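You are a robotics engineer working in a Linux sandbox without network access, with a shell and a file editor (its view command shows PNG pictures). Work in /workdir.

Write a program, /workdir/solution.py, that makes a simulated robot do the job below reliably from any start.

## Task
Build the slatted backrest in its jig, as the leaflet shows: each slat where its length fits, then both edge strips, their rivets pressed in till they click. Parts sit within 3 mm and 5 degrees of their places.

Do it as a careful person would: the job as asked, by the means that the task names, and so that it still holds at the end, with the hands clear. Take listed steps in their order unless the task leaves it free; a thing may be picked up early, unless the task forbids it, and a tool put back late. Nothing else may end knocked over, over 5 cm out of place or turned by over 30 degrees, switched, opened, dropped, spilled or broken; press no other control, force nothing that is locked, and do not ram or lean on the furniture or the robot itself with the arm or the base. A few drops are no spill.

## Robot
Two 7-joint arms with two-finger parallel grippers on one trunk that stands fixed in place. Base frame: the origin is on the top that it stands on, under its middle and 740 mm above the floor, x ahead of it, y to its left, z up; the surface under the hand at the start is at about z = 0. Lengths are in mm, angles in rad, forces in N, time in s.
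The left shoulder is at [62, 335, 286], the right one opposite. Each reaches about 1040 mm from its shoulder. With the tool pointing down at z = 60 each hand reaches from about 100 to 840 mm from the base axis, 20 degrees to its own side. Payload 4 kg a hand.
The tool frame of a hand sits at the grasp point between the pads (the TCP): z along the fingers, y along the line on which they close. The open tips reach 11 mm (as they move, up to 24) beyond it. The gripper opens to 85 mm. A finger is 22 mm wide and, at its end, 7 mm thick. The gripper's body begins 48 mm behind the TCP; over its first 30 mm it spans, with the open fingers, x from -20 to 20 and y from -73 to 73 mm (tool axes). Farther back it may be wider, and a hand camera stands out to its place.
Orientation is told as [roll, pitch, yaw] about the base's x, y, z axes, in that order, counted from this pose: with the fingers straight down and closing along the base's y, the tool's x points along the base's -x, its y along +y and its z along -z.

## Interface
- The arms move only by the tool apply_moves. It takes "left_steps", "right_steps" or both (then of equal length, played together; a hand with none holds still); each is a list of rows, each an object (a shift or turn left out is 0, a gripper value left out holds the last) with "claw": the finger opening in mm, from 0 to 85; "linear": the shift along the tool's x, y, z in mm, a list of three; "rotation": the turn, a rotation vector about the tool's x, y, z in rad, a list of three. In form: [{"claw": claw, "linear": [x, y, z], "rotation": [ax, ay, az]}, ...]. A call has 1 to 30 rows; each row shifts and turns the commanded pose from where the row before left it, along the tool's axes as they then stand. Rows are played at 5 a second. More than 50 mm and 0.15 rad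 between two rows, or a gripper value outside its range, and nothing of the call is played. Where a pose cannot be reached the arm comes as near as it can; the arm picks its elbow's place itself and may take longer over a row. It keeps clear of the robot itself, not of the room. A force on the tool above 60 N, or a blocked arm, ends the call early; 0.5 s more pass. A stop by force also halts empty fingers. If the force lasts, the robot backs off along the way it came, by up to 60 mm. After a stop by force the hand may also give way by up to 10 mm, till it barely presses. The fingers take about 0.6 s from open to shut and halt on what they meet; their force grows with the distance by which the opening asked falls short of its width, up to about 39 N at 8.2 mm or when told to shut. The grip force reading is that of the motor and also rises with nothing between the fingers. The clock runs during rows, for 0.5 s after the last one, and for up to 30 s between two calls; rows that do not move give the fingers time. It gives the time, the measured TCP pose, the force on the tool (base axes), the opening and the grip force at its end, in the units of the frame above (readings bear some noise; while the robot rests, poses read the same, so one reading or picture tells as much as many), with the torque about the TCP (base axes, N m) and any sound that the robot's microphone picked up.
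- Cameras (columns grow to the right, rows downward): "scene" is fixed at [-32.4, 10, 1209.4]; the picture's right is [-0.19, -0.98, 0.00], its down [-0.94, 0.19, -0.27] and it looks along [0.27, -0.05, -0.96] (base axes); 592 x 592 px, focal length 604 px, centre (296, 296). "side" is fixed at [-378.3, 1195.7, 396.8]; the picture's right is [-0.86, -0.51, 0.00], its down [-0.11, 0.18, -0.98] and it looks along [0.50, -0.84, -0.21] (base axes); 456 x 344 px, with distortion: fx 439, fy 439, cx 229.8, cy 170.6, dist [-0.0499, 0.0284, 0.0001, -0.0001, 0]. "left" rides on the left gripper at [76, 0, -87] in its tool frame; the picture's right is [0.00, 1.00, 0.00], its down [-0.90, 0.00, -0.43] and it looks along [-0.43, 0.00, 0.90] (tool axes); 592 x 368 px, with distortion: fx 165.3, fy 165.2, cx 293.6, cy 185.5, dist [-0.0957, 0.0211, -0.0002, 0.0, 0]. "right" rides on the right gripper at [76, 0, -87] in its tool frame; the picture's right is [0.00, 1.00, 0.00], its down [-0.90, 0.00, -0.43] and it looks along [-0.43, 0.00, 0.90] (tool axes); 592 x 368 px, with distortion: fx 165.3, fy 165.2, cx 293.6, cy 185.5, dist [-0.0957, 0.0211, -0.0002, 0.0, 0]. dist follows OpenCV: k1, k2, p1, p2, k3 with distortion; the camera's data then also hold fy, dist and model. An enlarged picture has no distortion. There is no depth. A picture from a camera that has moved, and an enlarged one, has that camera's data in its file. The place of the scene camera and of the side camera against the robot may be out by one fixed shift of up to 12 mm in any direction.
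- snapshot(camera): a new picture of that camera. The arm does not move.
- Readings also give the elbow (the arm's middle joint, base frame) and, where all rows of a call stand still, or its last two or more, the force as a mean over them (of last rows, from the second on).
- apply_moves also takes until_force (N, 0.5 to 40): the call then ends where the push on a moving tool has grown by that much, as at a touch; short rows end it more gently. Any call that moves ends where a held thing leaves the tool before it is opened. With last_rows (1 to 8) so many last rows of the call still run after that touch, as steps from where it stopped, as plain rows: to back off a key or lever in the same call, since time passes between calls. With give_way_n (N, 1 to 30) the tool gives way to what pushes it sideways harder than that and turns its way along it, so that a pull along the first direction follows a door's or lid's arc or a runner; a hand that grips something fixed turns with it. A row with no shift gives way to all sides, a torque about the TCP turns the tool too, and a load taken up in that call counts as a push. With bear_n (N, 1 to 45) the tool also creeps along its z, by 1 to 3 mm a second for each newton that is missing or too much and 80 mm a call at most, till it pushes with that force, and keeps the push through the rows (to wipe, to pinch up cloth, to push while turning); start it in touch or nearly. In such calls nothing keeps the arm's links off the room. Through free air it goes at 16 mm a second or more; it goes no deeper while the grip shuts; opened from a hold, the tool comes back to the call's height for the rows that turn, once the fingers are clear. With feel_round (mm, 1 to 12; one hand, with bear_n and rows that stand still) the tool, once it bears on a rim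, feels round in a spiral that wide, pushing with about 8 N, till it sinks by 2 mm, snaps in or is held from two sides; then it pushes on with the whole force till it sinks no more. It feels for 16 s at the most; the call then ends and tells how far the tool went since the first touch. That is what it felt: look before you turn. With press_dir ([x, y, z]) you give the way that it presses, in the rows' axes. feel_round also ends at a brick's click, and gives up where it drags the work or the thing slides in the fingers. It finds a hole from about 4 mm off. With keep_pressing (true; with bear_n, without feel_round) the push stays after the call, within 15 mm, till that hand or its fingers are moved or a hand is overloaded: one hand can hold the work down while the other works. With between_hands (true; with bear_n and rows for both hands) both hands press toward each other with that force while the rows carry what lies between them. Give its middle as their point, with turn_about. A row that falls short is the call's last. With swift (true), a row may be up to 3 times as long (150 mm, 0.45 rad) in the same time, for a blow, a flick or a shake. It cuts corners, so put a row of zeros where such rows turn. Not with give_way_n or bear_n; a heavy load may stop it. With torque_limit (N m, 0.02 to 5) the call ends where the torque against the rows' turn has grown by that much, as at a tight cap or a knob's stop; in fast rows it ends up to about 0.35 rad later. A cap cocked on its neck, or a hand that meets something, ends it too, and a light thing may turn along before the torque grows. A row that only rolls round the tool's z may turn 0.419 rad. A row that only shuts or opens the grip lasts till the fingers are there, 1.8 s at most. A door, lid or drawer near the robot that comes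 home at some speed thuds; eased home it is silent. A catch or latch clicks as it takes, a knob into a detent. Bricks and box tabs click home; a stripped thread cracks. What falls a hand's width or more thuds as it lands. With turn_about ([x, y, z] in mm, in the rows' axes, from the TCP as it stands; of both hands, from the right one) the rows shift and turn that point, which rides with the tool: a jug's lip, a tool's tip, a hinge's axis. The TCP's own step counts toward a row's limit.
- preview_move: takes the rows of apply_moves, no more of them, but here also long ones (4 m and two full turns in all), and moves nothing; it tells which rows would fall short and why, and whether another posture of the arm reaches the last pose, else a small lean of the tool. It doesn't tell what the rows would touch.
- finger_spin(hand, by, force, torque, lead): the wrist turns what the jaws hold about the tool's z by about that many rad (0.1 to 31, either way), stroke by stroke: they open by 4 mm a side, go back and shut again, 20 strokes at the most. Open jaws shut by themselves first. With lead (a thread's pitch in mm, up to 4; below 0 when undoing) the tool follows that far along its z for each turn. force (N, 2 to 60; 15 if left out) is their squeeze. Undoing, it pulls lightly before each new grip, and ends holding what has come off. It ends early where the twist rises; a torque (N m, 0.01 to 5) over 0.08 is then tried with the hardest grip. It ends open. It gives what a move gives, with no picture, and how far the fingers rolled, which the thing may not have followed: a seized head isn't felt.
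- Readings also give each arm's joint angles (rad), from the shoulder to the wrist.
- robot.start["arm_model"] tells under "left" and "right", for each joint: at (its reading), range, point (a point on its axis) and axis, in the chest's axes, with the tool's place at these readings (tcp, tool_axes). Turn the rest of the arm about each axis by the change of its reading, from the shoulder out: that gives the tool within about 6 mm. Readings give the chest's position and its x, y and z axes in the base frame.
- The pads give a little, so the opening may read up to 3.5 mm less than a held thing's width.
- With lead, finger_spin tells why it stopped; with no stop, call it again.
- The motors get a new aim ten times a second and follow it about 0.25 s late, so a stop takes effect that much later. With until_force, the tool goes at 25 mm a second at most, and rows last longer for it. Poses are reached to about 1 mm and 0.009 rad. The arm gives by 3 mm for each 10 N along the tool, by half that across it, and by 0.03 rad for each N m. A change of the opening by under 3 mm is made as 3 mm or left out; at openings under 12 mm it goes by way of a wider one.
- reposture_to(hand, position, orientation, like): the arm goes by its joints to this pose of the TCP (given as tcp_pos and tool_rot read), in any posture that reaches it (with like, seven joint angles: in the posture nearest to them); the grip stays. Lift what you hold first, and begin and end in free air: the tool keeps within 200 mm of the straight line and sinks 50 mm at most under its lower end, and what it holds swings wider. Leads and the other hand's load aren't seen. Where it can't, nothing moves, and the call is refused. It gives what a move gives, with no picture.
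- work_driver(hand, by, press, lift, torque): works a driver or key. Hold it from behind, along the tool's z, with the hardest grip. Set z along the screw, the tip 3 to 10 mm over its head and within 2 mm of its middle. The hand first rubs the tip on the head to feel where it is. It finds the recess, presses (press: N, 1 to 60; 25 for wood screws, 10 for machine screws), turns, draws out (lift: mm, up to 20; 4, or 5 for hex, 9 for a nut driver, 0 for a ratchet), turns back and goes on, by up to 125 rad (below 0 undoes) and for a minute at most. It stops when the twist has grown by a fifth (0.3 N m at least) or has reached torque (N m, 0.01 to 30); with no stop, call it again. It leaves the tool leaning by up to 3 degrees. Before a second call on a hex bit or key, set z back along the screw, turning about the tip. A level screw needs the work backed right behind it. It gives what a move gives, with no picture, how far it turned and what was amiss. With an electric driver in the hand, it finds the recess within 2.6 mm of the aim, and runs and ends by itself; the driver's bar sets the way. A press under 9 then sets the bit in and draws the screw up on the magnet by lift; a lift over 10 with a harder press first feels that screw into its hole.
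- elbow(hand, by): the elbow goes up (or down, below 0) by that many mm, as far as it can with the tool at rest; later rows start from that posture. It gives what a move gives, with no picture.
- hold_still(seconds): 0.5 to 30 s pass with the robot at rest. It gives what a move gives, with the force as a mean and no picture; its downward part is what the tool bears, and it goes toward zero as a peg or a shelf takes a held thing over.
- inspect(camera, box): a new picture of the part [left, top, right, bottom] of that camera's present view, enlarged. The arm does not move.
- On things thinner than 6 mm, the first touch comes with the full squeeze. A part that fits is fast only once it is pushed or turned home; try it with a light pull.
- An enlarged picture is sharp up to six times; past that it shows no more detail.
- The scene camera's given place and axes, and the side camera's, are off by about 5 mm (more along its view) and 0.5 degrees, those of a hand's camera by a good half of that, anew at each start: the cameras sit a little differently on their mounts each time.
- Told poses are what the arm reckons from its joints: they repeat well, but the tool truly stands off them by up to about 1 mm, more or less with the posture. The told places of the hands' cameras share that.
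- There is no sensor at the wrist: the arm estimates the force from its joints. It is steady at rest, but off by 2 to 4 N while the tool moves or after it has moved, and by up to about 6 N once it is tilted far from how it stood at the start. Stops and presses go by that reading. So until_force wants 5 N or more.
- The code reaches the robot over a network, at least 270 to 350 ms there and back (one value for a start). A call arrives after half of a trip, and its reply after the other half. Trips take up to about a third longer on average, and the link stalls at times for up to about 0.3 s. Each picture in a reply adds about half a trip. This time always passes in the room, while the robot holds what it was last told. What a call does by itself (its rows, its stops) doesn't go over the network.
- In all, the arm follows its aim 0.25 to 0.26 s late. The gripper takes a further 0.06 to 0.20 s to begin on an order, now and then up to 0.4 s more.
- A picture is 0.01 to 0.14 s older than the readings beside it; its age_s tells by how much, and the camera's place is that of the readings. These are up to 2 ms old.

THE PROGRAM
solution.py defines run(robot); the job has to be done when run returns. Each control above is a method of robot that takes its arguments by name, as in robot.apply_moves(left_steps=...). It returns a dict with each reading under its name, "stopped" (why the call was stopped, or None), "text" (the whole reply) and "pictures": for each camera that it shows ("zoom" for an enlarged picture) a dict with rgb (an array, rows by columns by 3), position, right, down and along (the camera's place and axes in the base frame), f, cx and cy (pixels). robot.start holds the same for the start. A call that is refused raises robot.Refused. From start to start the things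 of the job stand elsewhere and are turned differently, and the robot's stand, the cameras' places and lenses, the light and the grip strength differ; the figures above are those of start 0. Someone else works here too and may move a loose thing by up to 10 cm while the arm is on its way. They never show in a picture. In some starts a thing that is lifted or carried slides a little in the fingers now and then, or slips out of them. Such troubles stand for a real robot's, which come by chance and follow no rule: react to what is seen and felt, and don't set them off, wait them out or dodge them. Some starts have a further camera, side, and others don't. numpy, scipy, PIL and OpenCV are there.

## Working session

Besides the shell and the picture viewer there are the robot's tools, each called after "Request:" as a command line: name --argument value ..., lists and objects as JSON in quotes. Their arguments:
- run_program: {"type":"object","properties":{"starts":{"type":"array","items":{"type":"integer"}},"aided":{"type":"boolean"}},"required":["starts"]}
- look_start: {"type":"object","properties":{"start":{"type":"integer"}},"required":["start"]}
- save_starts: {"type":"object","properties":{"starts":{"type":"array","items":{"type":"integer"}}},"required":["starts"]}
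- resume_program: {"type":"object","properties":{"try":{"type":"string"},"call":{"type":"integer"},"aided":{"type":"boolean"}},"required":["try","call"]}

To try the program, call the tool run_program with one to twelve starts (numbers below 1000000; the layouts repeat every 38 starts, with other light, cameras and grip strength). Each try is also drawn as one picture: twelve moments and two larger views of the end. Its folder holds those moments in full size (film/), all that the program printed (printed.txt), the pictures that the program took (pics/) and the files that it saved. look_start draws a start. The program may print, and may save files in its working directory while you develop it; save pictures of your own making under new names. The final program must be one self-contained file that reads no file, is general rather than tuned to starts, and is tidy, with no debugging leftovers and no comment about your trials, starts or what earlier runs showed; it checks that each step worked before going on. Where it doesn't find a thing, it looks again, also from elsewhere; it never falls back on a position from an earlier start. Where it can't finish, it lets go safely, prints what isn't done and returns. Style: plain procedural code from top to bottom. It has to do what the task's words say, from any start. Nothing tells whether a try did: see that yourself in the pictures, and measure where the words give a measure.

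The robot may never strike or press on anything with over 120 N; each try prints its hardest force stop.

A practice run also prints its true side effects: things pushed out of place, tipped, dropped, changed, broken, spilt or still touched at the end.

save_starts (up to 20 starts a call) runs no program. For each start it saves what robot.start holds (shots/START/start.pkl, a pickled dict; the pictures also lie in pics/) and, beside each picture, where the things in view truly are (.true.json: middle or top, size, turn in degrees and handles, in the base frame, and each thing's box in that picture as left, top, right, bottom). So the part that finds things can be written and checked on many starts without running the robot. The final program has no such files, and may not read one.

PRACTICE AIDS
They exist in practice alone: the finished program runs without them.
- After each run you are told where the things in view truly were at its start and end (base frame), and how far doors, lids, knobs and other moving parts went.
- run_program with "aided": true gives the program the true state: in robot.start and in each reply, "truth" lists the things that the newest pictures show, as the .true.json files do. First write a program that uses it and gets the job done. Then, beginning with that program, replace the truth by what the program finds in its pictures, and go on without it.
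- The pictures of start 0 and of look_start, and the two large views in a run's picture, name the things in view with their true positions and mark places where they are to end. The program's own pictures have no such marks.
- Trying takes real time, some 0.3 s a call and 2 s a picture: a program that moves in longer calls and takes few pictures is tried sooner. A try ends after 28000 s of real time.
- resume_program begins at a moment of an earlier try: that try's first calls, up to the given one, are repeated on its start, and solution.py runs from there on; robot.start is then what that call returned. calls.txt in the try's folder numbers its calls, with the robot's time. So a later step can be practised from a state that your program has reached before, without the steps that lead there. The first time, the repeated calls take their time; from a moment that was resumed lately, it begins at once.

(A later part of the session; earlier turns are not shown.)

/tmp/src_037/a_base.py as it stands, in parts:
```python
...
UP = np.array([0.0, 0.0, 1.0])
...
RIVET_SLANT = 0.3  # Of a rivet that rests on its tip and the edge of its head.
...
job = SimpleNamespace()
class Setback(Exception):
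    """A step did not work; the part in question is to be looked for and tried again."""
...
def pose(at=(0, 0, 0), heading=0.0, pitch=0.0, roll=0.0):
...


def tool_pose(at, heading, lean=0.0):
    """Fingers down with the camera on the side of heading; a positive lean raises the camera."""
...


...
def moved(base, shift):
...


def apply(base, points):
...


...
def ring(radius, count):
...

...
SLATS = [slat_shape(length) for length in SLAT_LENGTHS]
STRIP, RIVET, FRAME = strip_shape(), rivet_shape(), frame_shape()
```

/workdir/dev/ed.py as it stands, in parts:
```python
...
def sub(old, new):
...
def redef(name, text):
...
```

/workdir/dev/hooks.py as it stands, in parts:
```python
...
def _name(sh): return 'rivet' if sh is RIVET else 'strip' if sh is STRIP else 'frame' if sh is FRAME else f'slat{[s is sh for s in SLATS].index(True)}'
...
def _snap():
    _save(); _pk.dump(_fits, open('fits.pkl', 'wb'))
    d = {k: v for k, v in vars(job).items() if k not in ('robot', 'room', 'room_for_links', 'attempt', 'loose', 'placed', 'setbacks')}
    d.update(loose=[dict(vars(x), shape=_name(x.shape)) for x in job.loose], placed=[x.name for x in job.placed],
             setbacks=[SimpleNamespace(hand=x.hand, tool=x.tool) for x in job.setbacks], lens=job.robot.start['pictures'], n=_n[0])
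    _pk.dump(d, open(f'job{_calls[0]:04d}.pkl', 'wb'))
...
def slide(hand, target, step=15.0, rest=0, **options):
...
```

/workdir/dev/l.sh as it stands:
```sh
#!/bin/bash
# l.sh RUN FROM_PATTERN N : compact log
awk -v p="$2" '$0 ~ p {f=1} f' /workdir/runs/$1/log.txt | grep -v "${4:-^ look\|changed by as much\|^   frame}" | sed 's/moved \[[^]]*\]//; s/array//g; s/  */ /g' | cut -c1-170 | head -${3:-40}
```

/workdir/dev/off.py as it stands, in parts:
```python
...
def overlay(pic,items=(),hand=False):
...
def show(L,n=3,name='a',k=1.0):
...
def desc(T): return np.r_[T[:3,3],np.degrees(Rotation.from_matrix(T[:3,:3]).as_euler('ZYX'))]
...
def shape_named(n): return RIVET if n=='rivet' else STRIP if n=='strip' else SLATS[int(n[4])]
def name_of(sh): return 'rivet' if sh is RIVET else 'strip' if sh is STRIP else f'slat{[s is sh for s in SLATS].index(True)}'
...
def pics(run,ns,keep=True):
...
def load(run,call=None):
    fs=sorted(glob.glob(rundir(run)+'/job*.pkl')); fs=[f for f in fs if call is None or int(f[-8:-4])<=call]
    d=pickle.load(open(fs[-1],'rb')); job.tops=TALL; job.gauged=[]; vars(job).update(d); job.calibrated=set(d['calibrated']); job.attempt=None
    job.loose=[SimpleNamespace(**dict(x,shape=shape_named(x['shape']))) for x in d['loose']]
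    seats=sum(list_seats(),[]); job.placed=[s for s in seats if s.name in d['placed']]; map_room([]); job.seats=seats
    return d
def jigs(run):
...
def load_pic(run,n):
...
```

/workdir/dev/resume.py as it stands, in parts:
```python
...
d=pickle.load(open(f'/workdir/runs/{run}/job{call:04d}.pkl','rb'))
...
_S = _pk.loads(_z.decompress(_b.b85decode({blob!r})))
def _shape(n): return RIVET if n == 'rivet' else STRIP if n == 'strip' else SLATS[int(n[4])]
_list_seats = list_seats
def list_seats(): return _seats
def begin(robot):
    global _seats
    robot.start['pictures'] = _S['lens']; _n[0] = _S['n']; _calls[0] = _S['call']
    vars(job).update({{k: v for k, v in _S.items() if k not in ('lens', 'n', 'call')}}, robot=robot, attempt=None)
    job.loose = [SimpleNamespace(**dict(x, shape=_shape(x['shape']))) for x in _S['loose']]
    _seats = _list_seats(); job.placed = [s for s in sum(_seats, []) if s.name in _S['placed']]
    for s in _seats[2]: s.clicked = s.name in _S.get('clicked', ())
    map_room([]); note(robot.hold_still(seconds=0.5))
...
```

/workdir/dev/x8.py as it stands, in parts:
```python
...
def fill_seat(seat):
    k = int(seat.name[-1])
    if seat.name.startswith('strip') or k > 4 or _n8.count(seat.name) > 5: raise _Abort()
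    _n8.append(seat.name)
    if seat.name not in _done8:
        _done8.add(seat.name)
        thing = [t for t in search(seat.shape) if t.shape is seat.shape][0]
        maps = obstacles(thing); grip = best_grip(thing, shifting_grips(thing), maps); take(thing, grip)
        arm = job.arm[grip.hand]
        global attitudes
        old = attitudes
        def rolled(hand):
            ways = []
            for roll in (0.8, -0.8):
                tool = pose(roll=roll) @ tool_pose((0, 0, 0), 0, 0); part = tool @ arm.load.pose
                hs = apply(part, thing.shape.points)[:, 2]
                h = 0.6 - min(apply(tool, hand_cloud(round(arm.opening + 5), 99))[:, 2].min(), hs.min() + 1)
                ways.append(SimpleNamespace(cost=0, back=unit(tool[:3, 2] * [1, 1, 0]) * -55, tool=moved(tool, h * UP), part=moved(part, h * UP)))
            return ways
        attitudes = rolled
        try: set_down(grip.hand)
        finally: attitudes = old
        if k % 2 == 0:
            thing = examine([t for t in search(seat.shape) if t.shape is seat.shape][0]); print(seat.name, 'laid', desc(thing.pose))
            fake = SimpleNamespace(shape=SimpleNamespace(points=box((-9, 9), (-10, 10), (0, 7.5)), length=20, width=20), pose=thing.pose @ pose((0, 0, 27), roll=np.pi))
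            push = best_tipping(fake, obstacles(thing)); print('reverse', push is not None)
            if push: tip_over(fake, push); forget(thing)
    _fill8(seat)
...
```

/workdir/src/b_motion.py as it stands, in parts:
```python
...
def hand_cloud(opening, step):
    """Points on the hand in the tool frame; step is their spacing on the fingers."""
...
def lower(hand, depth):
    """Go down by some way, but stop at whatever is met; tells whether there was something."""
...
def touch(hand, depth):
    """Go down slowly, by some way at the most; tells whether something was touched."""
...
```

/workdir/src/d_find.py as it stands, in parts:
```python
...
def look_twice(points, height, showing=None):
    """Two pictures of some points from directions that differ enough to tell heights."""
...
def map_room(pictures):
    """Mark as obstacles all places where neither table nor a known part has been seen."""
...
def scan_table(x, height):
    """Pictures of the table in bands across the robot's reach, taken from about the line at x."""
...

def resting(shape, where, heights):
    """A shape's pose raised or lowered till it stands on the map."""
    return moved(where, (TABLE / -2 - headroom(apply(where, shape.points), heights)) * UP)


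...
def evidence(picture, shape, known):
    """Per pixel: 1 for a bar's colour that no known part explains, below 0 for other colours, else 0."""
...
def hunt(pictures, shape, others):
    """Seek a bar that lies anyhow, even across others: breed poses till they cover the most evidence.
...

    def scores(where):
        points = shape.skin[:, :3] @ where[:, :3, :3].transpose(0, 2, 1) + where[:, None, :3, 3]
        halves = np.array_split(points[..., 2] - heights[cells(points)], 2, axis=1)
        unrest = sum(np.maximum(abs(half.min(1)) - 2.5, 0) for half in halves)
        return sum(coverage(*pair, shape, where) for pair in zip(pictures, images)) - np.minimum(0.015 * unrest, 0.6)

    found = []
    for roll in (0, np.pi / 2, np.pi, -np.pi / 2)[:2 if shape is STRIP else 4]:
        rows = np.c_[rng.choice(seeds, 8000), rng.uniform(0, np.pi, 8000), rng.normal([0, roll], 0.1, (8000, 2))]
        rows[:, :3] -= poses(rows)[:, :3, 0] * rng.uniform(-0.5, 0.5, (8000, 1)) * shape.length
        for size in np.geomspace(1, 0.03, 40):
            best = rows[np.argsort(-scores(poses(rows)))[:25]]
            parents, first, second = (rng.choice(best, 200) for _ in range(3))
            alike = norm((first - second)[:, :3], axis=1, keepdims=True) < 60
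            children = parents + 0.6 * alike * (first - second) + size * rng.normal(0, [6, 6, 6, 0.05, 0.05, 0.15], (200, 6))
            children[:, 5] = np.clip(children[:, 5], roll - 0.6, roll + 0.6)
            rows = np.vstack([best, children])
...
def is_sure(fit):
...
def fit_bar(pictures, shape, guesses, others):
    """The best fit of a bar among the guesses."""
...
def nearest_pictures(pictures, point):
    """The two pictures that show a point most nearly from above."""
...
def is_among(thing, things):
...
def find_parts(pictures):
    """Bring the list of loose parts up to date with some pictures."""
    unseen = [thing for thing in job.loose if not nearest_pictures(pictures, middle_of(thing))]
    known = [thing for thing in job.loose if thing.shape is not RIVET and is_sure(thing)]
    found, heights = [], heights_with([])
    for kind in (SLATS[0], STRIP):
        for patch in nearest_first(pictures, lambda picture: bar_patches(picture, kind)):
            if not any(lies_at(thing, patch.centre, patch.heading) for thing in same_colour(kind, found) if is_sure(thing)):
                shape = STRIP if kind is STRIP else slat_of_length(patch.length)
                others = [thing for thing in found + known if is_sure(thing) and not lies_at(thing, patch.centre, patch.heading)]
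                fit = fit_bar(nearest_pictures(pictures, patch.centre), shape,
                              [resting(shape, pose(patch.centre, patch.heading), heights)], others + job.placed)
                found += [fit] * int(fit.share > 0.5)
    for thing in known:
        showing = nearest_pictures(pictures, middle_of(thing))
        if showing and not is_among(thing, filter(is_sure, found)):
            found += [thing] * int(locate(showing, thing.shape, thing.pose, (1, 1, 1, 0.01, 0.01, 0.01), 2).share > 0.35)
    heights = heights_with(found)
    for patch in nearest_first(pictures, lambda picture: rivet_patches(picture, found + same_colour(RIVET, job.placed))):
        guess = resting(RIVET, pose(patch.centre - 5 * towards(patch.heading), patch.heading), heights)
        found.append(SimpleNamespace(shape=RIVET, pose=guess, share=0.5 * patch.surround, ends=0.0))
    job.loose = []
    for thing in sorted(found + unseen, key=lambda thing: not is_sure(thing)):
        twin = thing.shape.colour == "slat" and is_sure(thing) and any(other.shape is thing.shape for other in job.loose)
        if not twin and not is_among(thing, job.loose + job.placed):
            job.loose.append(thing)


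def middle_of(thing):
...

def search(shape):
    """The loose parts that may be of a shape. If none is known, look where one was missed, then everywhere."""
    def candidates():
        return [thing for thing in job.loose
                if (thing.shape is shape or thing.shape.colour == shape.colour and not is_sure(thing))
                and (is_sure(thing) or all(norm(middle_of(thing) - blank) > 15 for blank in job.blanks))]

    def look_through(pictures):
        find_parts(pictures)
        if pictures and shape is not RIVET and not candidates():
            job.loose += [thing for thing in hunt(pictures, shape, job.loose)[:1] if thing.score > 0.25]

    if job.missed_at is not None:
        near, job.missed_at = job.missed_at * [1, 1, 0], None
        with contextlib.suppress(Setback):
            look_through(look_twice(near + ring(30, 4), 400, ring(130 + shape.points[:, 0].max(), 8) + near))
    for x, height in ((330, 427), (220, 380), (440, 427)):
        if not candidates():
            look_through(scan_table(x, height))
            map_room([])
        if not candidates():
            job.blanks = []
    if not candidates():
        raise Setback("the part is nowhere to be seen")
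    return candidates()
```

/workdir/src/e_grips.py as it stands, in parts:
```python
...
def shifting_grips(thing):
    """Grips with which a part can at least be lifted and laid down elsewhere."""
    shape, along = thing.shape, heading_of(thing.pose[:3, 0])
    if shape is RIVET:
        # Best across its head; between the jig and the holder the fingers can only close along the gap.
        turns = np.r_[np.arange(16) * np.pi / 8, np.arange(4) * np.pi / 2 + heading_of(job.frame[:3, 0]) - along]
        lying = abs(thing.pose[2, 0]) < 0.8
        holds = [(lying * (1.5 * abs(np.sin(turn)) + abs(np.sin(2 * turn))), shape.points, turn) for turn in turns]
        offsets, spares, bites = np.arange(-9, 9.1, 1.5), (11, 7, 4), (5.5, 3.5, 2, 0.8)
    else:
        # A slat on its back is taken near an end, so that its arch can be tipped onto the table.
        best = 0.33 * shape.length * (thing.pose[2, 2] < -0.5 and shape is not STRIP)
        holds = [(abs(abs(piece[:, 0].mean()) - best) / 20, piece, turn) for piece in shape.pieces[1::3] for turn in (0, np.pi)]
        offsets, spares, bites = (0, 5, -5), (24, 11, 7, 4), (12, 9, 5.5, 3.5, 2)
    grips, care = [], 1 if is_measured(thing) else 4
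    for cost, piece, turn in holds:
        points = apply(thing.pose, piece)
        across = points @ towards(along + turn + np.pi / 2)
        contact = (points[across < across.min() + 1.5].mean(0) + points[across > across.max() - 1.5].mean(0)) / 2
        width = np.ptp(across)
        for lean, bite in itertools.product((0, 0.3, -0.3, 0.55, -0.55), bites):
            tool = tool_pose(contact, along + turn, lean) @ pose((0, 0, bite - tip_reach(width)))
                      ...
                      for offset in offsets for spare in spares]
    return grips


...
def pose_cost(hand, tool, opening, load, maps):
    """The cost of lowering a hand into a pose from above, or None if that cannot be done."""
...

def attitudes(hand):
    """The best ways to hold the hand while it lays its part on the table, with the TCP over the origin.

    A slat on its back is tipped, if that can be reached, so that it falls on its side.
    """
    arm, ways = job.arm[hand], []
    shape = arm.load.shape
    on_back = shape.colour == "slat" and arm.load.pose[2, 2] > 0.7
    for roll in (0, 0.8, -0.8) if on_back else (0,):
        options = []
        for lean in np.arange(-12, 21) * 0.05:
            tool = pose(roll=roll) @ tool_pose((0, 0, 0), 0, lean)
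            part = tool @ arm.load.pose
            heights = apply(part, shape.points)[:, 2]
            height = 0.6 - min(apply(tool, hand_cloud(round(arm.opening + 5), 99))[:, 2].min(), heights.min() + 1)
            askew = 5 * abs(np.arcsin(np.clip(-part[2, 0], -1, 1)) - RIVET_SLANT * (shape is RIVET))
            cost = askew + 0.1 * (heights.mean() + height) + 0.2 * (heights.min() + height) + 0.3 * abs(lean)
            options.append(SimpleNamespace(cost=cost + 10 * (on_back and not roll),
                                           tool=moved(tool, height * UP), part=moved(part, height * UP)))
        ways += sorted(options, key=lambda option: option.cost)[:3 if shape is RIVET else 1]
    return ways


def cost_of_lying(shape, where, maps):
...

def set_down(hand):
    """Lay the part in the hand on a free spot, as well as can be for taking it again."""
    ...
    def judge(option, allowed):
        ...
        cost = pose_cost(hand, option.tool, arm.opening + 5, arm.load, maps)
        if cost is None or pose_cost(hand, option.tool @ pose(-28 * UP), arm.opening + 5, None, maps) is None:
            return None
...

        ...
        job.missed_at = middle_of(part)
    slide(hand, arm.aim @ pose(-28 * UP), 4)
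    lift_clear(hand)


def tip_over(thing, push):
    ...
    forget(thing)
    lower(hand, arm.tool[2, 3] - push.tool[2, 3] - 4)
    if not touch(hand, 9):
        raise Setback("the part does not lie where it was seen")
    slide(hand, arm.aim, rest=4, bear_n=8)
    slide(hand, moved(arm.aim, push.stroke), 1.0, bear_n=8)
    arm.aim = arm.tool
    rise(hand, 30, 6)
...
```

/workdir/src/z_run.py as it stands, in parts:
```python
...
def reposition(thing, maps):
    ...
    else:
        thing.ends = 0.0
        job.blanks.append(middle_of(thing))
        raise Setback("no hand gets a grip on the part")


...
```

```bash
cd /workdir; cat > /tmp/e5.py <<'EOF'
exec(open('/workdir/dev/ed.py').read())
redef('attitudes','''
def attitudes(hand):
    """The best ways to hold the hand while it lays its part on the table, with the TCP over the origin.

    A slat on its back is rolled as far as there is room for, so that it falls on its side.
    """
    arm, ways = job.arm[hand], []
    shape = arm.load.shape
    on_back = shape.colour == "slat" and arm.load.pose[2, 2] > 0.7
    for roll in (0, 0.8, -0.8, 0.95, -0.95) if on_back else (0,):
        options = []
        for lean in np.arange(-12, 21) * 0.05:
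            tool = pose(roll=roll) @ tool_pose((0, 0, 0), 0, lean)
            part = tool @ arm.load.pose
            heights = apply(part, shape.points)[:, 2]
            height = 0.6 - min(apply(tool, hand_cloud(round(arm.opening + 5), 99))[:, 2].min(), heights.min() + 1)
            pitch = np.arcsin(np.clip(-part[2, 0], -1, 1))
            cost = (5 * abs(pitch - RIVET_SLANT) if shape is RIVET else 20 * abs(pitch)) + 15 * on_back * (0.95 - abs(roll))
            cost += 0.1 * (heights.mean() + height) + 0.2 * (heights.min() + height) + 0.3 * abs(lean)
            options.append(SimpleNamespace(cost=cost, tool=moved(tool, height * UP), part=moved(part, height * UP)))
        ways += sorted(options, key=lambda option: option.cost)[:3 if shape is RIVET else 1]
    return ways
''')
sub('''pose_cost(hand, option.tool @ pose(-28 * UP), arm.opening + 5, None, maps)''','''pose_cost(hand, drawn_back(option.tool), arm.opening + 5, None, maps)''')
sub('''    slide(hand, arm.aim @ pose(-28 * UP), 4)
''','''    slide(hand, drawn_back(arm.aim), 3)
''')
sub('''def set_down(hand):''','''def drawn_back(tool):
    """A leaning hand's pose once it has drawn back on the level, which also helps a rolled slat over."""
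    return moved(tool, tool[:3, 2] * [-35, -35, 0])


def set_down(hand):''')
sub('''    lower(hand, arm.tool[2, 3] - push.tool[2, 3] - 4)
    if not touch(hand, 9):
        raise Setback("the part does not lie where it was seen")
    slide(hand, arm.aim, rest=4, bear_n=8)
    slide(hand, moved(arm.aim, push.stroke), 1.0, bear_n=8)
''','''    lower(hand, arm.tool[2, 3] - push.tool[2, 3] - 2)
    slide(hand, arm.aim, rest=8, bear_n=8)
    slide(hand, moved(arm.aim, push.stroke), 1.0, bear_n=8)
''')
EOF
python /tmp/e5.py; sed -i 's/def rolled(hand):/def rolled(hand):/; s/back=unit(tool\[:3, 2\] \* \[1, 1, 0\]) \* -55, //; s/k % 2 == 0/True/; s/or k > 4 or/or k > 5 or/' dev/x8.py; python dev/build.py hooks _state x8; grep -n "def tip_over" -A22 src/e_grips.py
```

```text
2154 lines
255:def tip_over(thing, push):
256-    """Roll a bar from its side onto its lower face: the shut finger tips bear on an end and draw it over."""
257-    hand, arm = push.hand, job.arm[push.hand]
258-    job.attempt = push
259-    lift_clear(hand)
260-    set_fingers(hand, 0)
261-    travel(hand, hover_over(hand, push.tool, moving_cloud(hand, 0, None), travel_map()))
262-    job.missed_at = middle_of(thing)
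263-    forget(thing)
264-    lower(hand, arm.tool[2, 3] - push.tool[2, 3] - 2)
265-    slide(hand, arm.aim, rest=8, bear_n=8)
266-    slide(hand, moved(arm.aim, push.stroke), 1.0, bear_n=8)
267-    arm.aim = arm.tool
268-    rise(hand, 30, 6)
269-    lift_clear(hand)
```

Request:
resume_program --try "033_start41" --call 37

```text
start 41: the program ran to its end; ended at 1492 s after 598 calls; force stops 0; side effects: none; picture: runs/040_start41/film.png
truly, at the start (base frame, mm): back slat middle [356.0, 210.0, 14.0], turned 0.0 degrees; back slat middle [323.0, 247.0, 14.0], turned 0.0 degrees; back slat middle [310.0, 299.0, 14.0], turned 7.0 degrees; back slat middle [409.0, 360.0, 14.0], turned -3.0 degrees; back slat middle [369.0, -288.0, 14.0], turned 3.0 degrees; back slat middle [300.0, -340.0, 14.0], turned -175.0 degrees; back slat middle [357.0, -402.0, 14.0], turned 2.0 degrees; edge strip middle [398.0, 439.0, 4.0], turned -97.0 degrees; edge strip middle [490.0, -471.0, 4.0], turned 85.0 degrees; push rivet middle [234.0, -537.0, 8.0], turned 143.0 degrees; push rivet middle [124.0, -170.0, 8.0], turned -136.0 degrees; push rivet middle [154.0, -224.0, 8.0], turned -163.0 degrees; push rivet middle [461.0, -214.0, 8.0], turned -53.0 degrees; backrest frame middle [361.0, -15.0, 19.0], turned -90.0 degrees; leaflet middle [662.0, 16.0, 133.0], turned -91.0 degrees
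truly, at the end (base frame, mm): back slat middle [372.0, -535.0, 14.0], turned 157.0 degrees; back slat middle [323.0, 247.0, 14.0], turned 0.0 degrees; back slat middle [417.0, -15.0, 30.0], turned 90.0 degrees; back slat middle [409.0, 360.0, 14.0], turned -3.0 degrees; back slat middle [445.0, -15.0, 30.0], turned 90.0 degrees; back slat middle [300.0, -340.0, 14.0], turned -175.0 degrees; back slat middle [389.0, -15.0, 30.0], turned -90.0 degrees; edge strip middle [398.0, 439.0, 4.0], turned -97.0 degrees; edge strip middle [490.0, -471.0, 4.0], turned 85.0 degrees; push rivet middle [234.0, -537.0, 8.0], turned 143.0 degrees; push rivet middle [124.0, -170.0, 8.0], turned -136.0 degrees; push rivet middle [154.0, -224.0, 8.0], turned -163.0 degrees; push rivet middle [461.0, -214.0, 8.0], turned -53.0 degrees; arm pad middle [326.0, 520.0, 14.0], turned -90.0 degrees; cross screwdriver middle [500.0, 627.0, 101.0], turned -90.0 degrees; pad plate middle [356.0, 605.0, 6.0], turned -90.0 degrees
truly, parts that move: way bar (green end pushed in: it drives in; red: o slides from -5 (shut) to 5 (open) mm: 5 at the start, 5 to 5 on the way, 5 at the end
slat 1 laid [ 594.77 -270.32    9.47 -179.59    0.59  -90.69]
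reverse True
slat 2 laid [ 540.3  -307.03    9.62  165.85    0.16  -90.36]
reverse True
slat 3 laid [ 581.43 -332.81    9.19   30.84    0.1    90.83]
reverse True
slat 4 laid [ 407.55 -427.52   10.3    14.35    0.    -90.  ]
reverse True
ABORTED
events slat 3: does not lie where it was seen; slat 3: does not lie where it was seen; slat 4: no free route; slat 4: slipped clicks 0 1239 s real 230 cpu
```

```bash
cd /workdir; dev/l.sh 040_start41 '==' 150 '^   frame\|^  part\|^ look\|^  plan\|misfit\|changed by\|^    fit\|bear\|touch'
```

```text
== slat 1 pic 23 call 71 t 205.5
examined slat0 [ 591.94 -319.33 9.42 -3.21 -0.24 -88.27] 0.50/0.00 cpu 5.2
tipped [ 591.94 -319.33 9.42 -3.21 -0.24 -88.27] right cost 0.0/0.0 [ 487.14 -319.47 43.73 86.79 -18.91 180. ] open 0 t 247.1
== slat 1 pic 28 call 87 t 247.1
took slat0 right cost 0.2/0.2 [ 606.95 -330.82 45.22 -5.3 0. 180. ] open 33 width 20.1 38.1 t 272.6
took slat1 right cost 0.9/1.2 [ 302.75 299.64 35.58 -172.81 0. 180. ] open 44 width 20.1 38.1 t 332.8
set down right cost 5.0/5.0 [ 525. -330. 31.35 165. 0. 134.16] open 0 [ 539.65 -307.86 6.56 -14.78 0.23 45.78] cpu 3.9 t 361.6
examined slat1 [ 540.3 -307.03 9.62 165.85 0.16 -90.36] 0.50/0.00 cpu 8.1
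tipped [ 533.7 -333.21 9.45 165.85 0.16 89.64] right cost 0.0/0.0 [ 532.23 -339.04 43.73 75.85 -18.91 180. ] open 0 t 419.8
== slat 2 pic 47 call 164 t 419.8
examined slat1 [ 534.63 -334.2 27.3 164.19 0. -180. ] 0.90/0.11 cpu 6.9
took slat1 right cost 2.0/2.0 [ 607.08 -354.72 27.45 -15.81 0. 180. ] open 44 width 20.1 38.7 t 464.8
set down right cost 6.4/6.4 [ 675. -300. 31.98 -7.01 -4.99 -125.26] open 0 [ 600.67 -290.85 25.12 173.09 5.1 125.28] cpu 2.0 t 481.9
== slat 2 pic 52 call 192 t 481.9
examined slat1 [ 604.5 -300.8 9.35 177.33 0.41 84.61] 0.50/0.00 cpu 7.4
tipped [ 604.5 -300.8 9.35 177.33 0.41 84.61] right cost 0.0/0.0 [ 713.5 -311.91 43.73 87.37 -18.91 180. ] open 0 t 533.2
== slat 2 pic 57 call 210 t 533.2
examined slat1 [ 600.27 -305.54 8.54 -170.54 0.95 -89.64] 0.50/0.00 cpu 7.6
tipped [ 600.27 -305.54 8.54 -170.54 0.95 -89.64] right cost 0.0/0.0 [ 491.38 -317.58 43.73 -80.55 -18.91 180. ] open 0 t 587.5
== slat 2 pic 62 call 228 t 587.5
took slat1 right cost 0.2/0.2 [ 613.42 -295.63 45.21 11.48 0. 180. ] open 33 width 20.1 37.7 t 611.3
took slat2 right cost 0.9/1.1 [ 366.44 -402.46 35.58 1.29 0. 180. ] open 44 width 19.8 37.8 t 661.8
set down right cost 3.1/3.6 [ 585. -360. 31.35 -150. 0. 134.16] open 0 [ 580.12 -333.62 7.02 -149.92 -0.17 -45.89] cpu 3.2 t 683.1
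examined slat2 [ 581.43 -332.81 9.19 30.84 0.1 90.83] 0.50/0.00 cpu 6.3
tipped [ 595.27 -355.99 8.79 30.84 0.1 -89.17] right cost 0.0/0.0 [ 598.35 -361.15 43.73 120.83 -18.91 180. ] open 0 t 735.6
== slat 3 pic 85 call 306 t 735.6
examined slat2 [ 592.64 -351.58 27.3 29.59 0. 180. ] 0.89/0.16 cpu 5.6
took slat2 right cost 2.0/2.0 [ 524.05 -390.53 27.45 29.59 0. 180. ] open 44 width 19.8 37.7 t 772.5
set down right cost 6.1/6.1 [ 465. -390. 32.01 7.99 4.99 125.26] open 0 [ 542.94 -379.49 25.64 8. 4.93 125.23] cpu 2.6 t 791.9
== slat 3 pic 90 call 329 t 791.9
examined slat2 [ 544.24 -409.89 27.3 5.7 0. 180. ] 0.85/0.09 cpu 5.8
took slat2 right cost 2.0/2.0 [ 465.75 -417.72 27.45 5.7 0. 180. ] open 44 width 20.1 37.7 t 836.7
set down right cost 6.2/6.2 [ 525. -390. 32.01 22.99 4.99 125.26] open 0 [ 597.41 -359.46 24.66 23.12 4.98 125. ] cpu 2.6 t 855.2
== slat 3 pic 95 call 357 t 855.2
!! examine Setback: the part does not lie where it was seen pic 100 t 879.9
!!!! slat 3 the part does not lie where it was seen pic 100 t 879.9
== slat 3 pic 100 call 367 t 879.9
!! examine Setback: the part does not lie where it was seen pic 105 t 906.0
!!!! slat 3 the part does not lie where it was seen pic 105 t 906.0
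== slat 3 pic 105 call 378 t 906.0
examined slat2 [ 590.16 -352.34 9.67 25.51 -0.02 91.55] 0.50/0.00 cpu 5.8
tipped [ 590.16 -352.34 9.67 25.51 -0.02 91.55] right cost 0.0/0.0 [ 484.53 -396.08 43.73 -64.49 -18.91 180. ] open 0 t 954.6
== slat 3 pic 110 call 395 t 954.6
took slat2 right cost 0.2/0.2 [ 597.49 -336.88 45.2 26.53 0. 180. ] open 33 width 20.1 37.8 t 978.5
took slat3 right cost 1.9/1.9 [ 366.7 210.72 44.08 -179.99 0. -180. ] open 31 width 20.1 37.9 t 1027.8
set down right cost 5.0/5.0 [ 405. -390. 37.27 -165. 0. -134.16] open 0 [ 404.01 -422.84 7.14 -165.27 0. 45.72] cpu 2.4 t 1046.9
examined slat3 [ 407.55 -427.52 10.3 14.35 0. -90. ] 0.77/0.48 cpu 6.0
tipped [ 400.85 -401.37 10.3 14.35 0. 90. ] right cost 0.0/0.0 [ 399.36 -395.54 43.73 -75.65 -18.91 180. ] open 0 t 1098.5
== slat 4 pic 129 call 472 t 1098.5
examined slat3 [ 396.69 -395.82 27.3 13.11 0. -180. ] 0.87/0.07 cpu 4.9
took slat3 right cost 2.0/2.0 [ 477. -377.12 27.45 13.11 0. 180. ] open 44 width 20.1 37.7 t 1142.9
 refused reposture_to it found no way there; nothing moved
 refused reposture_to it found no way there; nothing moved
 refused reposture_to it found no way there; nothing moved
 refused reposture_to it found no way there; nothing moved
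 refused reposture_to it found no way there; nothing moved
 refused reposture_to it found no way there; nothing moved
!! travel Setback: no free route pic 134 t 1151.9
!! set_down Setback: no free route pic 134 t 1151.9
!!!! slat 4 no free route pic 134 t 1151.9
set down right cost 7.0/7.0 [ 495. -270. 32.49 157.01 -4.99 125.26] open 0 [ 570.65 -301.73 25.93 156.97 -4.93 125.4 ] cpu 1.9 t 1173.1
== slat 4 pic 134 call 509 t 1173.1
examined slat3 [ 580.23 -272.95 27.3 156.28 0. 180. ] 0.89/0.09 cpu 5.8
took slat3 right cost 2.0/2.0 [ 655.72 -306.12 27.45 -23.72 0. 180. ] open 44 width 19.8 37.6 t 1226.1
set down right cost 7.4/7.4 [ 465. -540. 32.49 172.99 -4.99 -125.26] open 0 [ 546.81 -550.4 27.17 -7.39 4.41 125.11] cpu 1.8 t 1247.4
== slat 4 pic 139 call 537 t 1247.4
examined slat3 [ 540.56 -581.65 27.3 170.98 0. 180. ] 0.90/0.07 cpu 5.6
took slat3 right cost 2.3/3.0 [ 455.53 -568.15 26.9 170.98 17.19 180. ] open 44 width 20.1 37.9 t 1290.4
 reply 1294.7 ['stopped (right hand): the held thing left the tool; the commanded pose is now the measured one']
!! travel Setback: the part slipped out of the fingers pic 144 t 1294.7
!! set_down Setback: the part slipped out of the fingers pic 144 t 1294.7
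!!!! slat 4 the part slipped out of the fingers pic 144 t 1294.7
== slat 4 pic 144 call 558 t 1294.7
examined slat3 [ 542.08 -539.84 27.3 10.82 0. 180. ] 0.78/0.11 cpu 5.8
took slat3 right cost 2.0/2.0 [ 461.08 -555.32 27.45 10.82 0. 180. ] open 44 width 20.1 37.7 t 1338.7
set down right cost 6.7/6.7 [165. 210. 32.49 -97.01 4.99 125.26] open 0 [155.43 129.08 25.49 -97.09 4.81 125.28] cpu 2.6 t 1361.1
== slat 4 pic 149 call 584 t 1361.1
examined slat3 [126.15 133.95 27.3 83.09 0. 180. ] 0.86/0.07 cpu 5.8
took slat3 right cost 2.3/2.3 [116.67 55.69 26.9 83.09 17.19 180. ] open 44 width 20.1 37.7 t 1410.9
set down right cost 7.5/7.5 [ 255. -450. 32.49 -51.45 14.66 122.78] open 0 [ 317.82 -496.69 25.89 -36.89 4.97 125.36] cpu 2.2 t 1428.2
== slat 4 pic 154 call 609 t 1428.2
examined slat3 [ 300.57 -522.38 27.3 144.91 0. 180. ] 0.87/0.09 cpu 5.4
took slat3 right cost 2.3/2.3 [ 236.07 -477.07 26.9 -35.09 17.19 180. ] open 44 width 20.1 37.6 t 1475.1
set down right cost 8.4/8.4 [ 315. -480. 32.49 -36.45 14.66 122.78] open 0 [ 388.25 -508.49 26.22 158.02 -5.1 -125.33] cpu 2.1 t 1491.9
```

```bash
cd /workdir; dev/l.sh 040_start41 'pic 129 call' 40 '^   frame\|^  part\|misfit\|changed by\|^    fit\|bear\|touch' | cut -c1-220 | head -26;  dev/l.sh 040_start41 'pic 90 call' 60 '^   frame\|misfit\|changed by\|bear\|touch\|part [rs][it][vr]' | cut -c1-220 | tail -48 | head -36
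```

```text
== slat 4 pic 129 call 472 t 1098.5
 look right pic 129 [ 401.5 -328.9 312.8 -90.1 -0.17 -179.83] [ 0.01 0.09 -0.01 1.75 -0. 1.3 1.57] cpu 0.2 t 1102.2
 look right pic 130 [ 499.8 -207.5 312.7 -67.64 0.17 179.89] [ 0.27 0.36 -0. 1.4 0. 1.39 1.45] cpu 0.2 t 1105.6
 look right pic 131 [ 396.5 -319. 198.4 -89.87 -0.17 -179.89] [ 0.08 0.2 -0.06 2.02 0.01 0.92 1.59] cpu 0.2 t 1111.3
 look right pic 132 [ 363.2 -239.4 179.5 -45.18 -17.3 -179.89] [ 0.53 0.16 0.05 2.21 -0.45 0.76 1.7 ] cpu 0.2 t 1114.4
 look right pic 133 [ 434.3 -425.5 224.4 -112.39 17.3 179.77] [-0.47 0.29 -0.03 1.85 0.35 1.07 1.28] cpu 0.2 t 1118.8
examined slat3 [ 396.69 -395.82 27.3 13.11 0. -180. ] 0.87/0.07 cpu 4.9
took slat3 right cost 2.0/2.0 [ 477. -377.12 27.45 13.11 0. 180. ] open 44 width 20.1 37.7 t 1142.9
 plan right [([ 397., -372., 130., 12., 0., 180.]), ([ 285., -480., 72., 158., -5., -125.])] 0.4
 refused reposture_to it found no way there; nothing moved
 plan right [([ 285., -480., 82., 158., -5., -125.]), ([ 285., -480., 72., 158., -5., -125.])] 0.1
 refused reposture_to it found no way there; nothing moved
 plan right [([ 285., -480., 97., 158., -5., -125.]), ([ 285., -480., 72., 158., -5., -125.])] 0.1
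 refused reposture_to it found no way there; nothing moved
 plan right [([ 396., -379., 130., 11., 0., 180.]), ([ 285., -480., 72., 158., -5., -125.])] 0.2
 refused reposture_to it found no way there; nothing moved
 plan right [([ 396., -384., 130., 11., 0., 180.]), ([ 285., -480., 72., 158., -5., -125.])] 0.2
 refused reposture_to it found no way there; nothing moved
 plan right [([ 396., -385., 130., 10., 0., 180.]), ([ 285., -480., 72., 158., -5., -125.])] 0.2
 refused reposture_to it found no way there; nothing moved
!! travel Setback: no free route pic 134 t 1151.9
!! set_down Setback: no free route pic 134 t 1151.9
!!!! slat 4 no free route pic 134 t 1151.9
 plan right [([ 363., -484., 130., -27., 0., 180.]), ([ 495., -270., 72., 157., -5., 125.])] 0.3
set down right cost 7.0/7.0 [ 495. -270. 32.49 157.01 -4.99 125.26] open 0 [ 570.65 -301.73 25.93 156.97 -4.93 125.4 ] cpu 1.9 t 1173.1
== slat 4 pic 134 call 509 t 1173.1
took slat2 right cost 2.0/2.0 [ 465.75 -417.72 27.45 5.7 0. 180. ] open 44 width 20.1 37.7 t 836.7
 plan right [([ 470., -422., 130., -13., 0., 180.]), ([ 525., -390., 96., 23., 5., 125.]), ([ 525., -390., 71., 23., 5., 125.])] 1.0
set down right cost 6.2/6.2 [ 525. -390. 32.01 22.99 4.99 125.26] open 0 [ 597.41 -359.46 24.66 23.12 4.98 125. ] cpu 2.6 t 855.2
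== slat 3 pic 95 call 357 t 855.2
 look right pic 95 [ 525.2 -369.8 312.9 0.09 -0.11 179.89] [-0.1 0.38 0.01 1.36 -0.01 1.4 -0.08] cpu 0.2 t 860.0
 look right pic 96 [ 531. -520.9 312.9 -22.49 0. 180. ] [-0.38 0.48 -0.02 1.2 0.01 1.46 -0. ] cpu 0.2 t 862.5
 part slat5 [ 300.19 -339.64 0.3 4.79 0. 0. ] 0.78 0.94
 part slat6 [324.26 248.14 0.3 0.46 0. 0. ] 0.86 0.97
 part slat3 [ 357.54 210.72 0.3 -179.99 0. 0. ] 0.83 0.97
 part slat4 [410.76 360.98 0.3 177.3 0. 0. ] 0.78 0.97
 look right pic 97 [413.7 -52.9 220.9 22.32 0.11 179.71] [ 0.65 0.41 0.01 1.62 -0.01 1.11 0.28] cpu 0.2 t 870.4
 look right pic 98 [316.1 -24. 203.2 0.32 -17.02 179.77] [ 1.08 0.24 -0.01 2. -0.37 0.79 1.31] cpu 0.2 t 875.2
 look right pic 99 [514.9 14.2 247.2 -22.61 17.07 179.94] [0.51 0.82 0.02 0.84 0.22 1.66 0.92] cpu 0.2 t 879.9
!! examine Setback: the part does not lie where it was seen pic 100 t 879.9
!!!! slat 3 the part does not lie where it was seen pic 100 t 879.9
== slat 3 pic 100 call 367 t 879.9
 look right pic 100 [ 414.6 4.9 313.5 -22.26 0.11 -179.89] [ 0.77 0.43 -0.03 1.28 0.02 1.43 1.13] cpu 0.2 t 887.1
 look right pic 101 [ 431.1 -150.6 313.2 -45.3 0.23 180. ] [ 0.45 0.26 -0.01 1.54 0.01 1.35 1.23] cpu 0.2 t 889.5
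 part slat5 [ 300.1 -340.2 0.3 4.48 0. 0. ] 0.94 0.96
 part slat4 [413.42 362.84 0.3 177.18 0. 0. ] 0.83 0.88
 part slat6 [324.26 248.14 0.3 0.46 0. 0. ] 0.86 0.97
 part slat3 [ 357.54 210.72 0.3 -179.99 0. 0. ] 0.83 0.97
 plan left [([192., 559., 350., 60., 0., 180.]), ([656., 405., 199., -45., 0., 180.])] 0.1
 look left pic 102 [ 655.6 404.4 199.2 -44.9 -0.11 -179.83] [ 0.14 0.78 -0.02 1.04 0.02 1.32 0.9 ] cpu 0.2 t 898.3
 look left pic 103 [590.1 470.1 180.3 -44.9 -17.3 180. ] [ 0.43 0.6 -0.01 1.5 -0.34 0.96 1.38] cpu 0.2 t 901.4
 look left pic 104 [681.3 338.5 198.7 -22.49 0.11 179.89] [ 0.02 0.84 0. 0.92 -0. 1.39 0.41] cpu 0.2 t 906.0
!! examine Setback: the part does not lie where it was seen pic 105 t 906.0
!!!! slat 3 the part does not lie where it was seen pic 105 t 906.0
== slat 3 pic 105 call 378 t 906.0
 look left pic 105 [632.7 351.8 313.3 -0.02 0.11 179.83] [ 0.04 0.66 -0.01 0.89 -0. 1.59 0.04] cpu 0.2 t 913.1
 look left pic 106 [ 511.2 449.6 313.5 22.32 -0.17 -179.77] [ 0.25 0.38 0.02 1.36 -0. 1.4 -0.13] cpu 0.2 t 916.2
 part slat4 [410.27 360.45 0.3 177.32 0. 0. ] 1.0 0.97
 part slat5 [ 300.1 -340.2 0.3 4.48 0. 0. ] 0.94 0.96
 part slat6 [324.26 248.14 0.3 0.46 0. 0. ] 0.86 0.97
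 part slat3 [ 357.54 210.72 0.3 -179.99 0. 0. ] 0.83 0.97
 look right pic 107 [ 560.1 -288.6 197.6 -67.59 -0.06 -179.77] [ 0.09 0.55 -0.02 1.48 0.01 1.11 1.25] cpu 0.2 t 921.7
```

```bash
cd /workdir; cat > /tmp/w6.py <<'EOF'
exec(open('/workdir/dev/off.py').read())
L=[]
for call,ns in ((357,(95,96)),(367,(100,101)),(378,(105,106))):
    load('040_start41',call); jigs('033_start41'); print('before',[(name_of(x.shape),desc(x.pose).round(),x.share,x.ends) for x in job.loose if not is_sure(x) and x.shape is not RIVET], job.missed_at)
    P=pics('040_start41',ns); find_parts(P); print('after',[(name_of(x.shape),desc(x.pose).round(),x.share,x.ends) for x in job.loose if not is_sure(x) and x.shape is not RIVET])
    R=hunt(P,SLATS[2],job.loose); print([(round(x.score,2),desc(x.pose).round()) for x in R[:2]])
    L+=[overlay(p,[(SLATS[2],R[0].pose)]) for p in P]+[np.dstack([np.clip(evidence(P[0],SLATS[2],job.loose+job.placed)*127+128,0,255).astype(np.uint8)]*3)]
show(L,3)
EOF
python /tmp/w6.py
```

```text
before [('slat2', array([ 597., -359.,   25.,   23.,    5.,  125.]), 1.0, 0.0)] [ 601.14 -369.89   16.94]
after []
[(np.float64(0.59), array([ 487.,  -25.,   53.,   89.,   -3., -172.])), (np.float64(0.57), array([490.,  25.,  20.,  86.,   2.,  -7.]))]
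before [] [484.75 -24.09  39.75]
after []
[(np.float64(0.3), array([702., 355.,   4.,  64.,   0.,  32.])), (np.float64(0.25), array([727., 397.,  27.,  69.,  -5., 161.]))]
before [] [708.92 351.41  15.1 ]
after []
[(np.float64(0.55), array([ 593., -366.,    2.,   25.,   -0.,  -34.])), (np.float64(0.55), array([ 595., -373.,    7.,   23.,   -1.,  -56.]))]
```

View /workdir/view/a.png

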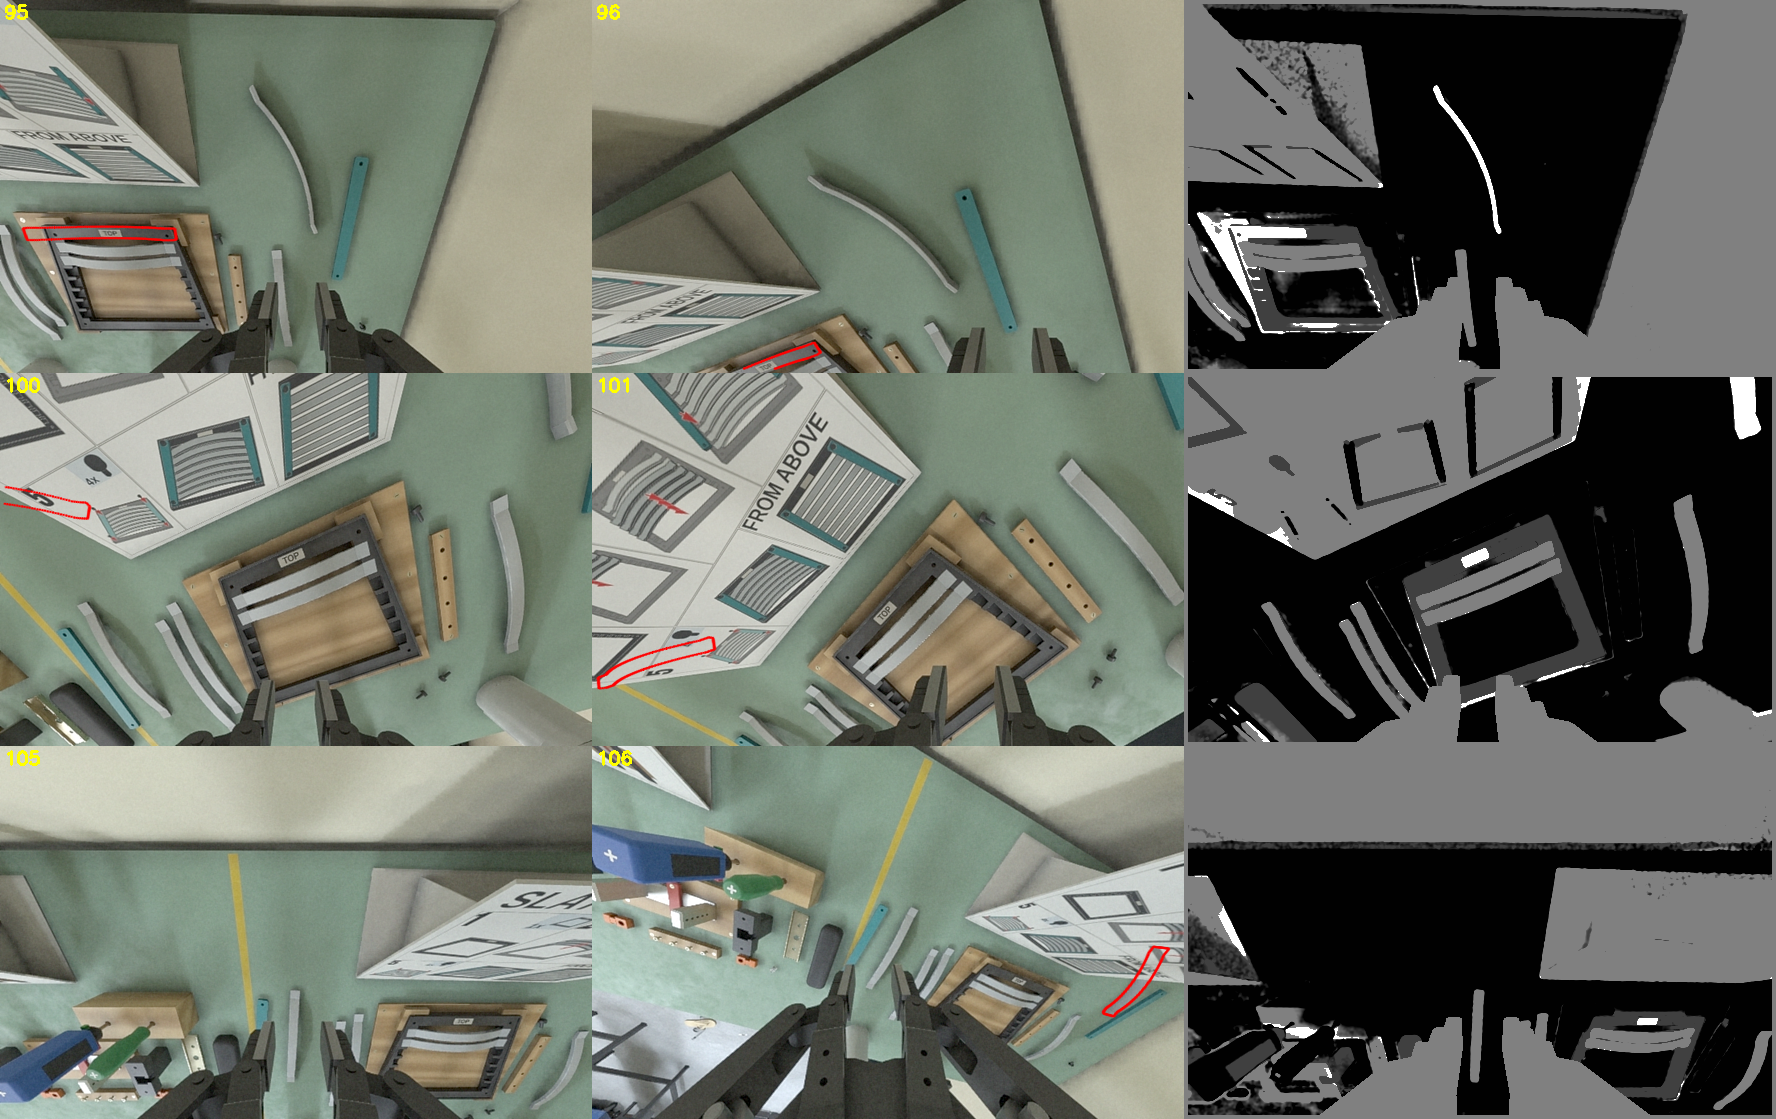

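```bash
cd /workdir; cat > /tmp/e6.py <<'EOF'
exec(open('/workdir/dev/ed.py').read())
sub('''        # A slat on its back is taken near an end, so that its arch can be tipped onto the table.
        best = 0.33 * shape.length * (thing.pose[2, 2] < -0.5 and shape is not STRIP)
        holds = [(abs(abs(piece[:, 0].mean()) - best) / 20, piece, turn) for piece in shape.pieces[1::3] for turn in (0, np.pi)]
        offsets, spares, bites = (0, 5, -5), (24, 11, 7, 4), (12, 9, 5.5, 3.5, 2)
''','''        # A slat on its back is taken lightly by an end, so that it can be rolled with its arch on the table.
        on_back = thing.pose[2, 2] < -0.5 and shape is not STRIP
        holds = [(abs(abs(piece[:, 0].mean()) - on_back * (shape.length / 2 - 15)) / 20, piece, turn)
                 for piece in shape.pieces[1::3] for turn in (0, np.pi)]
        offsets, spares, bites = (0, 5, -5), (24, 11, 7, 4), (12, 9, 5.5, 3.5, 2)[2 * on_back:]
''')
sub('''else 20 * abs(pitch))''','''else 80 * abs(pitch))''')
sub('''                fit = fit_bar(nearest_pictures(pictures, patch.centre), shape,
                              [resting(shape, pose(patch.centre, patch.heading), heights)], others + job.placed)
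''','''                guesses = [resting(shape, pose(patch.centre, patch.heading, 0, roll) @ pose(-shape.height / 2 * UP), heights)
                           for roll in rolls_of(shape)]
                fit = fit_bar(nearest_pictures(pictures, patch.centre), shape, guesses, others + job.placed)
''')
sub('''    for roll in (0, np.pi / 2, np.pi, -np.pi / 2)[:2 if shape is STRIP else 4]:
''','''    for roll in rolls_of(shape):
''')
sub('''def resting(shape, where, heights):''','''def rolls_of(shape):
    """The ways up in which a bar can lie."""
    return (0, np.pi / 2) if shape is STRIP else (0, np.pi / 2, np.pi, -np.pi / 2)


def resting(shape, where, heights):''')
sub('''        job.missed_at = middle_of(thing)
        job.blanks.append(middle_of(thing))
        raise Setback("the part does not lie where it was seen")''','''        if thing.share > 0.5:
            job.missed_at = middle_of(thing)
        job.blanks.append(thing)
        raise Setback("the part does not lie where it was seen")''')
redef('search','''
def search(shape):
    """The loose parts that may be of a shape. If none is known, look where one was missed, then everywhere.

    Things that have already been examined in vain are passed over, till nothing else is left.
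    """
    def candidates():
        return [thing for thing in job.loose
                if (thing.shape is shape or thing.shape.colour == shape.colour and not is_sure(thing))
                and (is_sure(thing) or not is_among(thing, job.blanks))]

    def look_through(pictures):
        find_parts(pictures)
        if pictures and shape is not RIVET and not candidates():
            job.loose += [thing for thing in hunt(pictures, shape, job.loose + job.blanks)[:1] if thing.score > 0.25]

    if job.missed_at is not None:
        near, job.missed_at = job.missed_at * [1, 1, 0], None
        with contextlib.suppress(Setback):
            look_through(look_twice(near + ring(30, 4), 400, ring(130 + shape.points[:, 0].max(), 8) + near))
    for x, height in ((330, 427), (220, 380), (440, 427)):
        if not candidates():
            look_through(scan_table(x, height))
            map_room([])
        if not candidates() and x == 220:
            job.blanks = []
    if not candidates():
        raise Setback("the part is nowhere to be seen")
    return candidates()
''')
sub('''        thing.ends = 0.0
        job.blanks.append(middle_of(thing))''','''        thing.ends = 0.0
        job.blanks.append(thing)''')
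sub('''        job.blanks.append(middle_of(thing))
        raise Setback("it is another slat")''','''        job.blanks.append(thing)
        raise Setback("it is another slat")''')
EOF
python /tmp/e6.py
python - <<'EOF'
import re
p='/workdir/dev/hooks.py'; t=open(p).read()
t=t.replace("'loose', 'placed', 'setbacks')}","'loose', 'placed', 'setbacks', 'blanks')}").replace("d.update(loose=","d.update(blanks=[dict(vars(x), shape=_name(x.shape)) for x in job.blanks], loose=")
open(p,'w').write(t)
p='/workdir/dev/off.py'; t=open(p).read()
t=t.replace("    seats=sum(list_seats(),[])","    job.blanks=[SimpleNamespace(**dict(x,shape=shape_named(x['shape']))) for x in d['blanks'] if isinstance(x,dict)]\n    seats=sum(list_seats(),[])")
open(p,'w').write(t)
p='/workdir/dev/resume.py'; t=open(p).read()
t=t.replace("    _seats = _list_seats()","    job.blanks = [SimpleNamespace(**dict(x, shape=_shape(x['shape']))) for x in _S['blanks'] if isinstance(x, dict)]\n    _seats = _list_seats()")
open(p,'w').write(t)
EOF
cat > /tmp/w7.py <<'EOF'
exec(open('/workdir/dev/off.py').read())
import time
for ns in ((95,96),(23,24),(52,53),(90,91),(47,48),(105,106),(129,130),(154,155)):
    load_pic('040_start41',ns[0]); jigs('033_start41'); P=pics('040_start41',ns); t=time.time(); find_parts(P)
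    print(ns,round(time.time()-t,1),[(name_of(x.shape),desc(x.pose).round(),round(x.share,2),round(x.ends,2)) for x in job.loose if not is_sure(x) and x.shape is not RIVET])
EOF
python /tmp/w7.py | sed 's/np.float64//g; s/array//g'
```

```text
(95, 96) 0.4 []
(23, 24) 0.5 []
(52, 53) 0.5 []
(90, 91) 1.2 []
(47, 48) 0.3 []
(105, 106) 0.4 []
(129, 130) 1.1 []
(154, 155) 0.8 []
```

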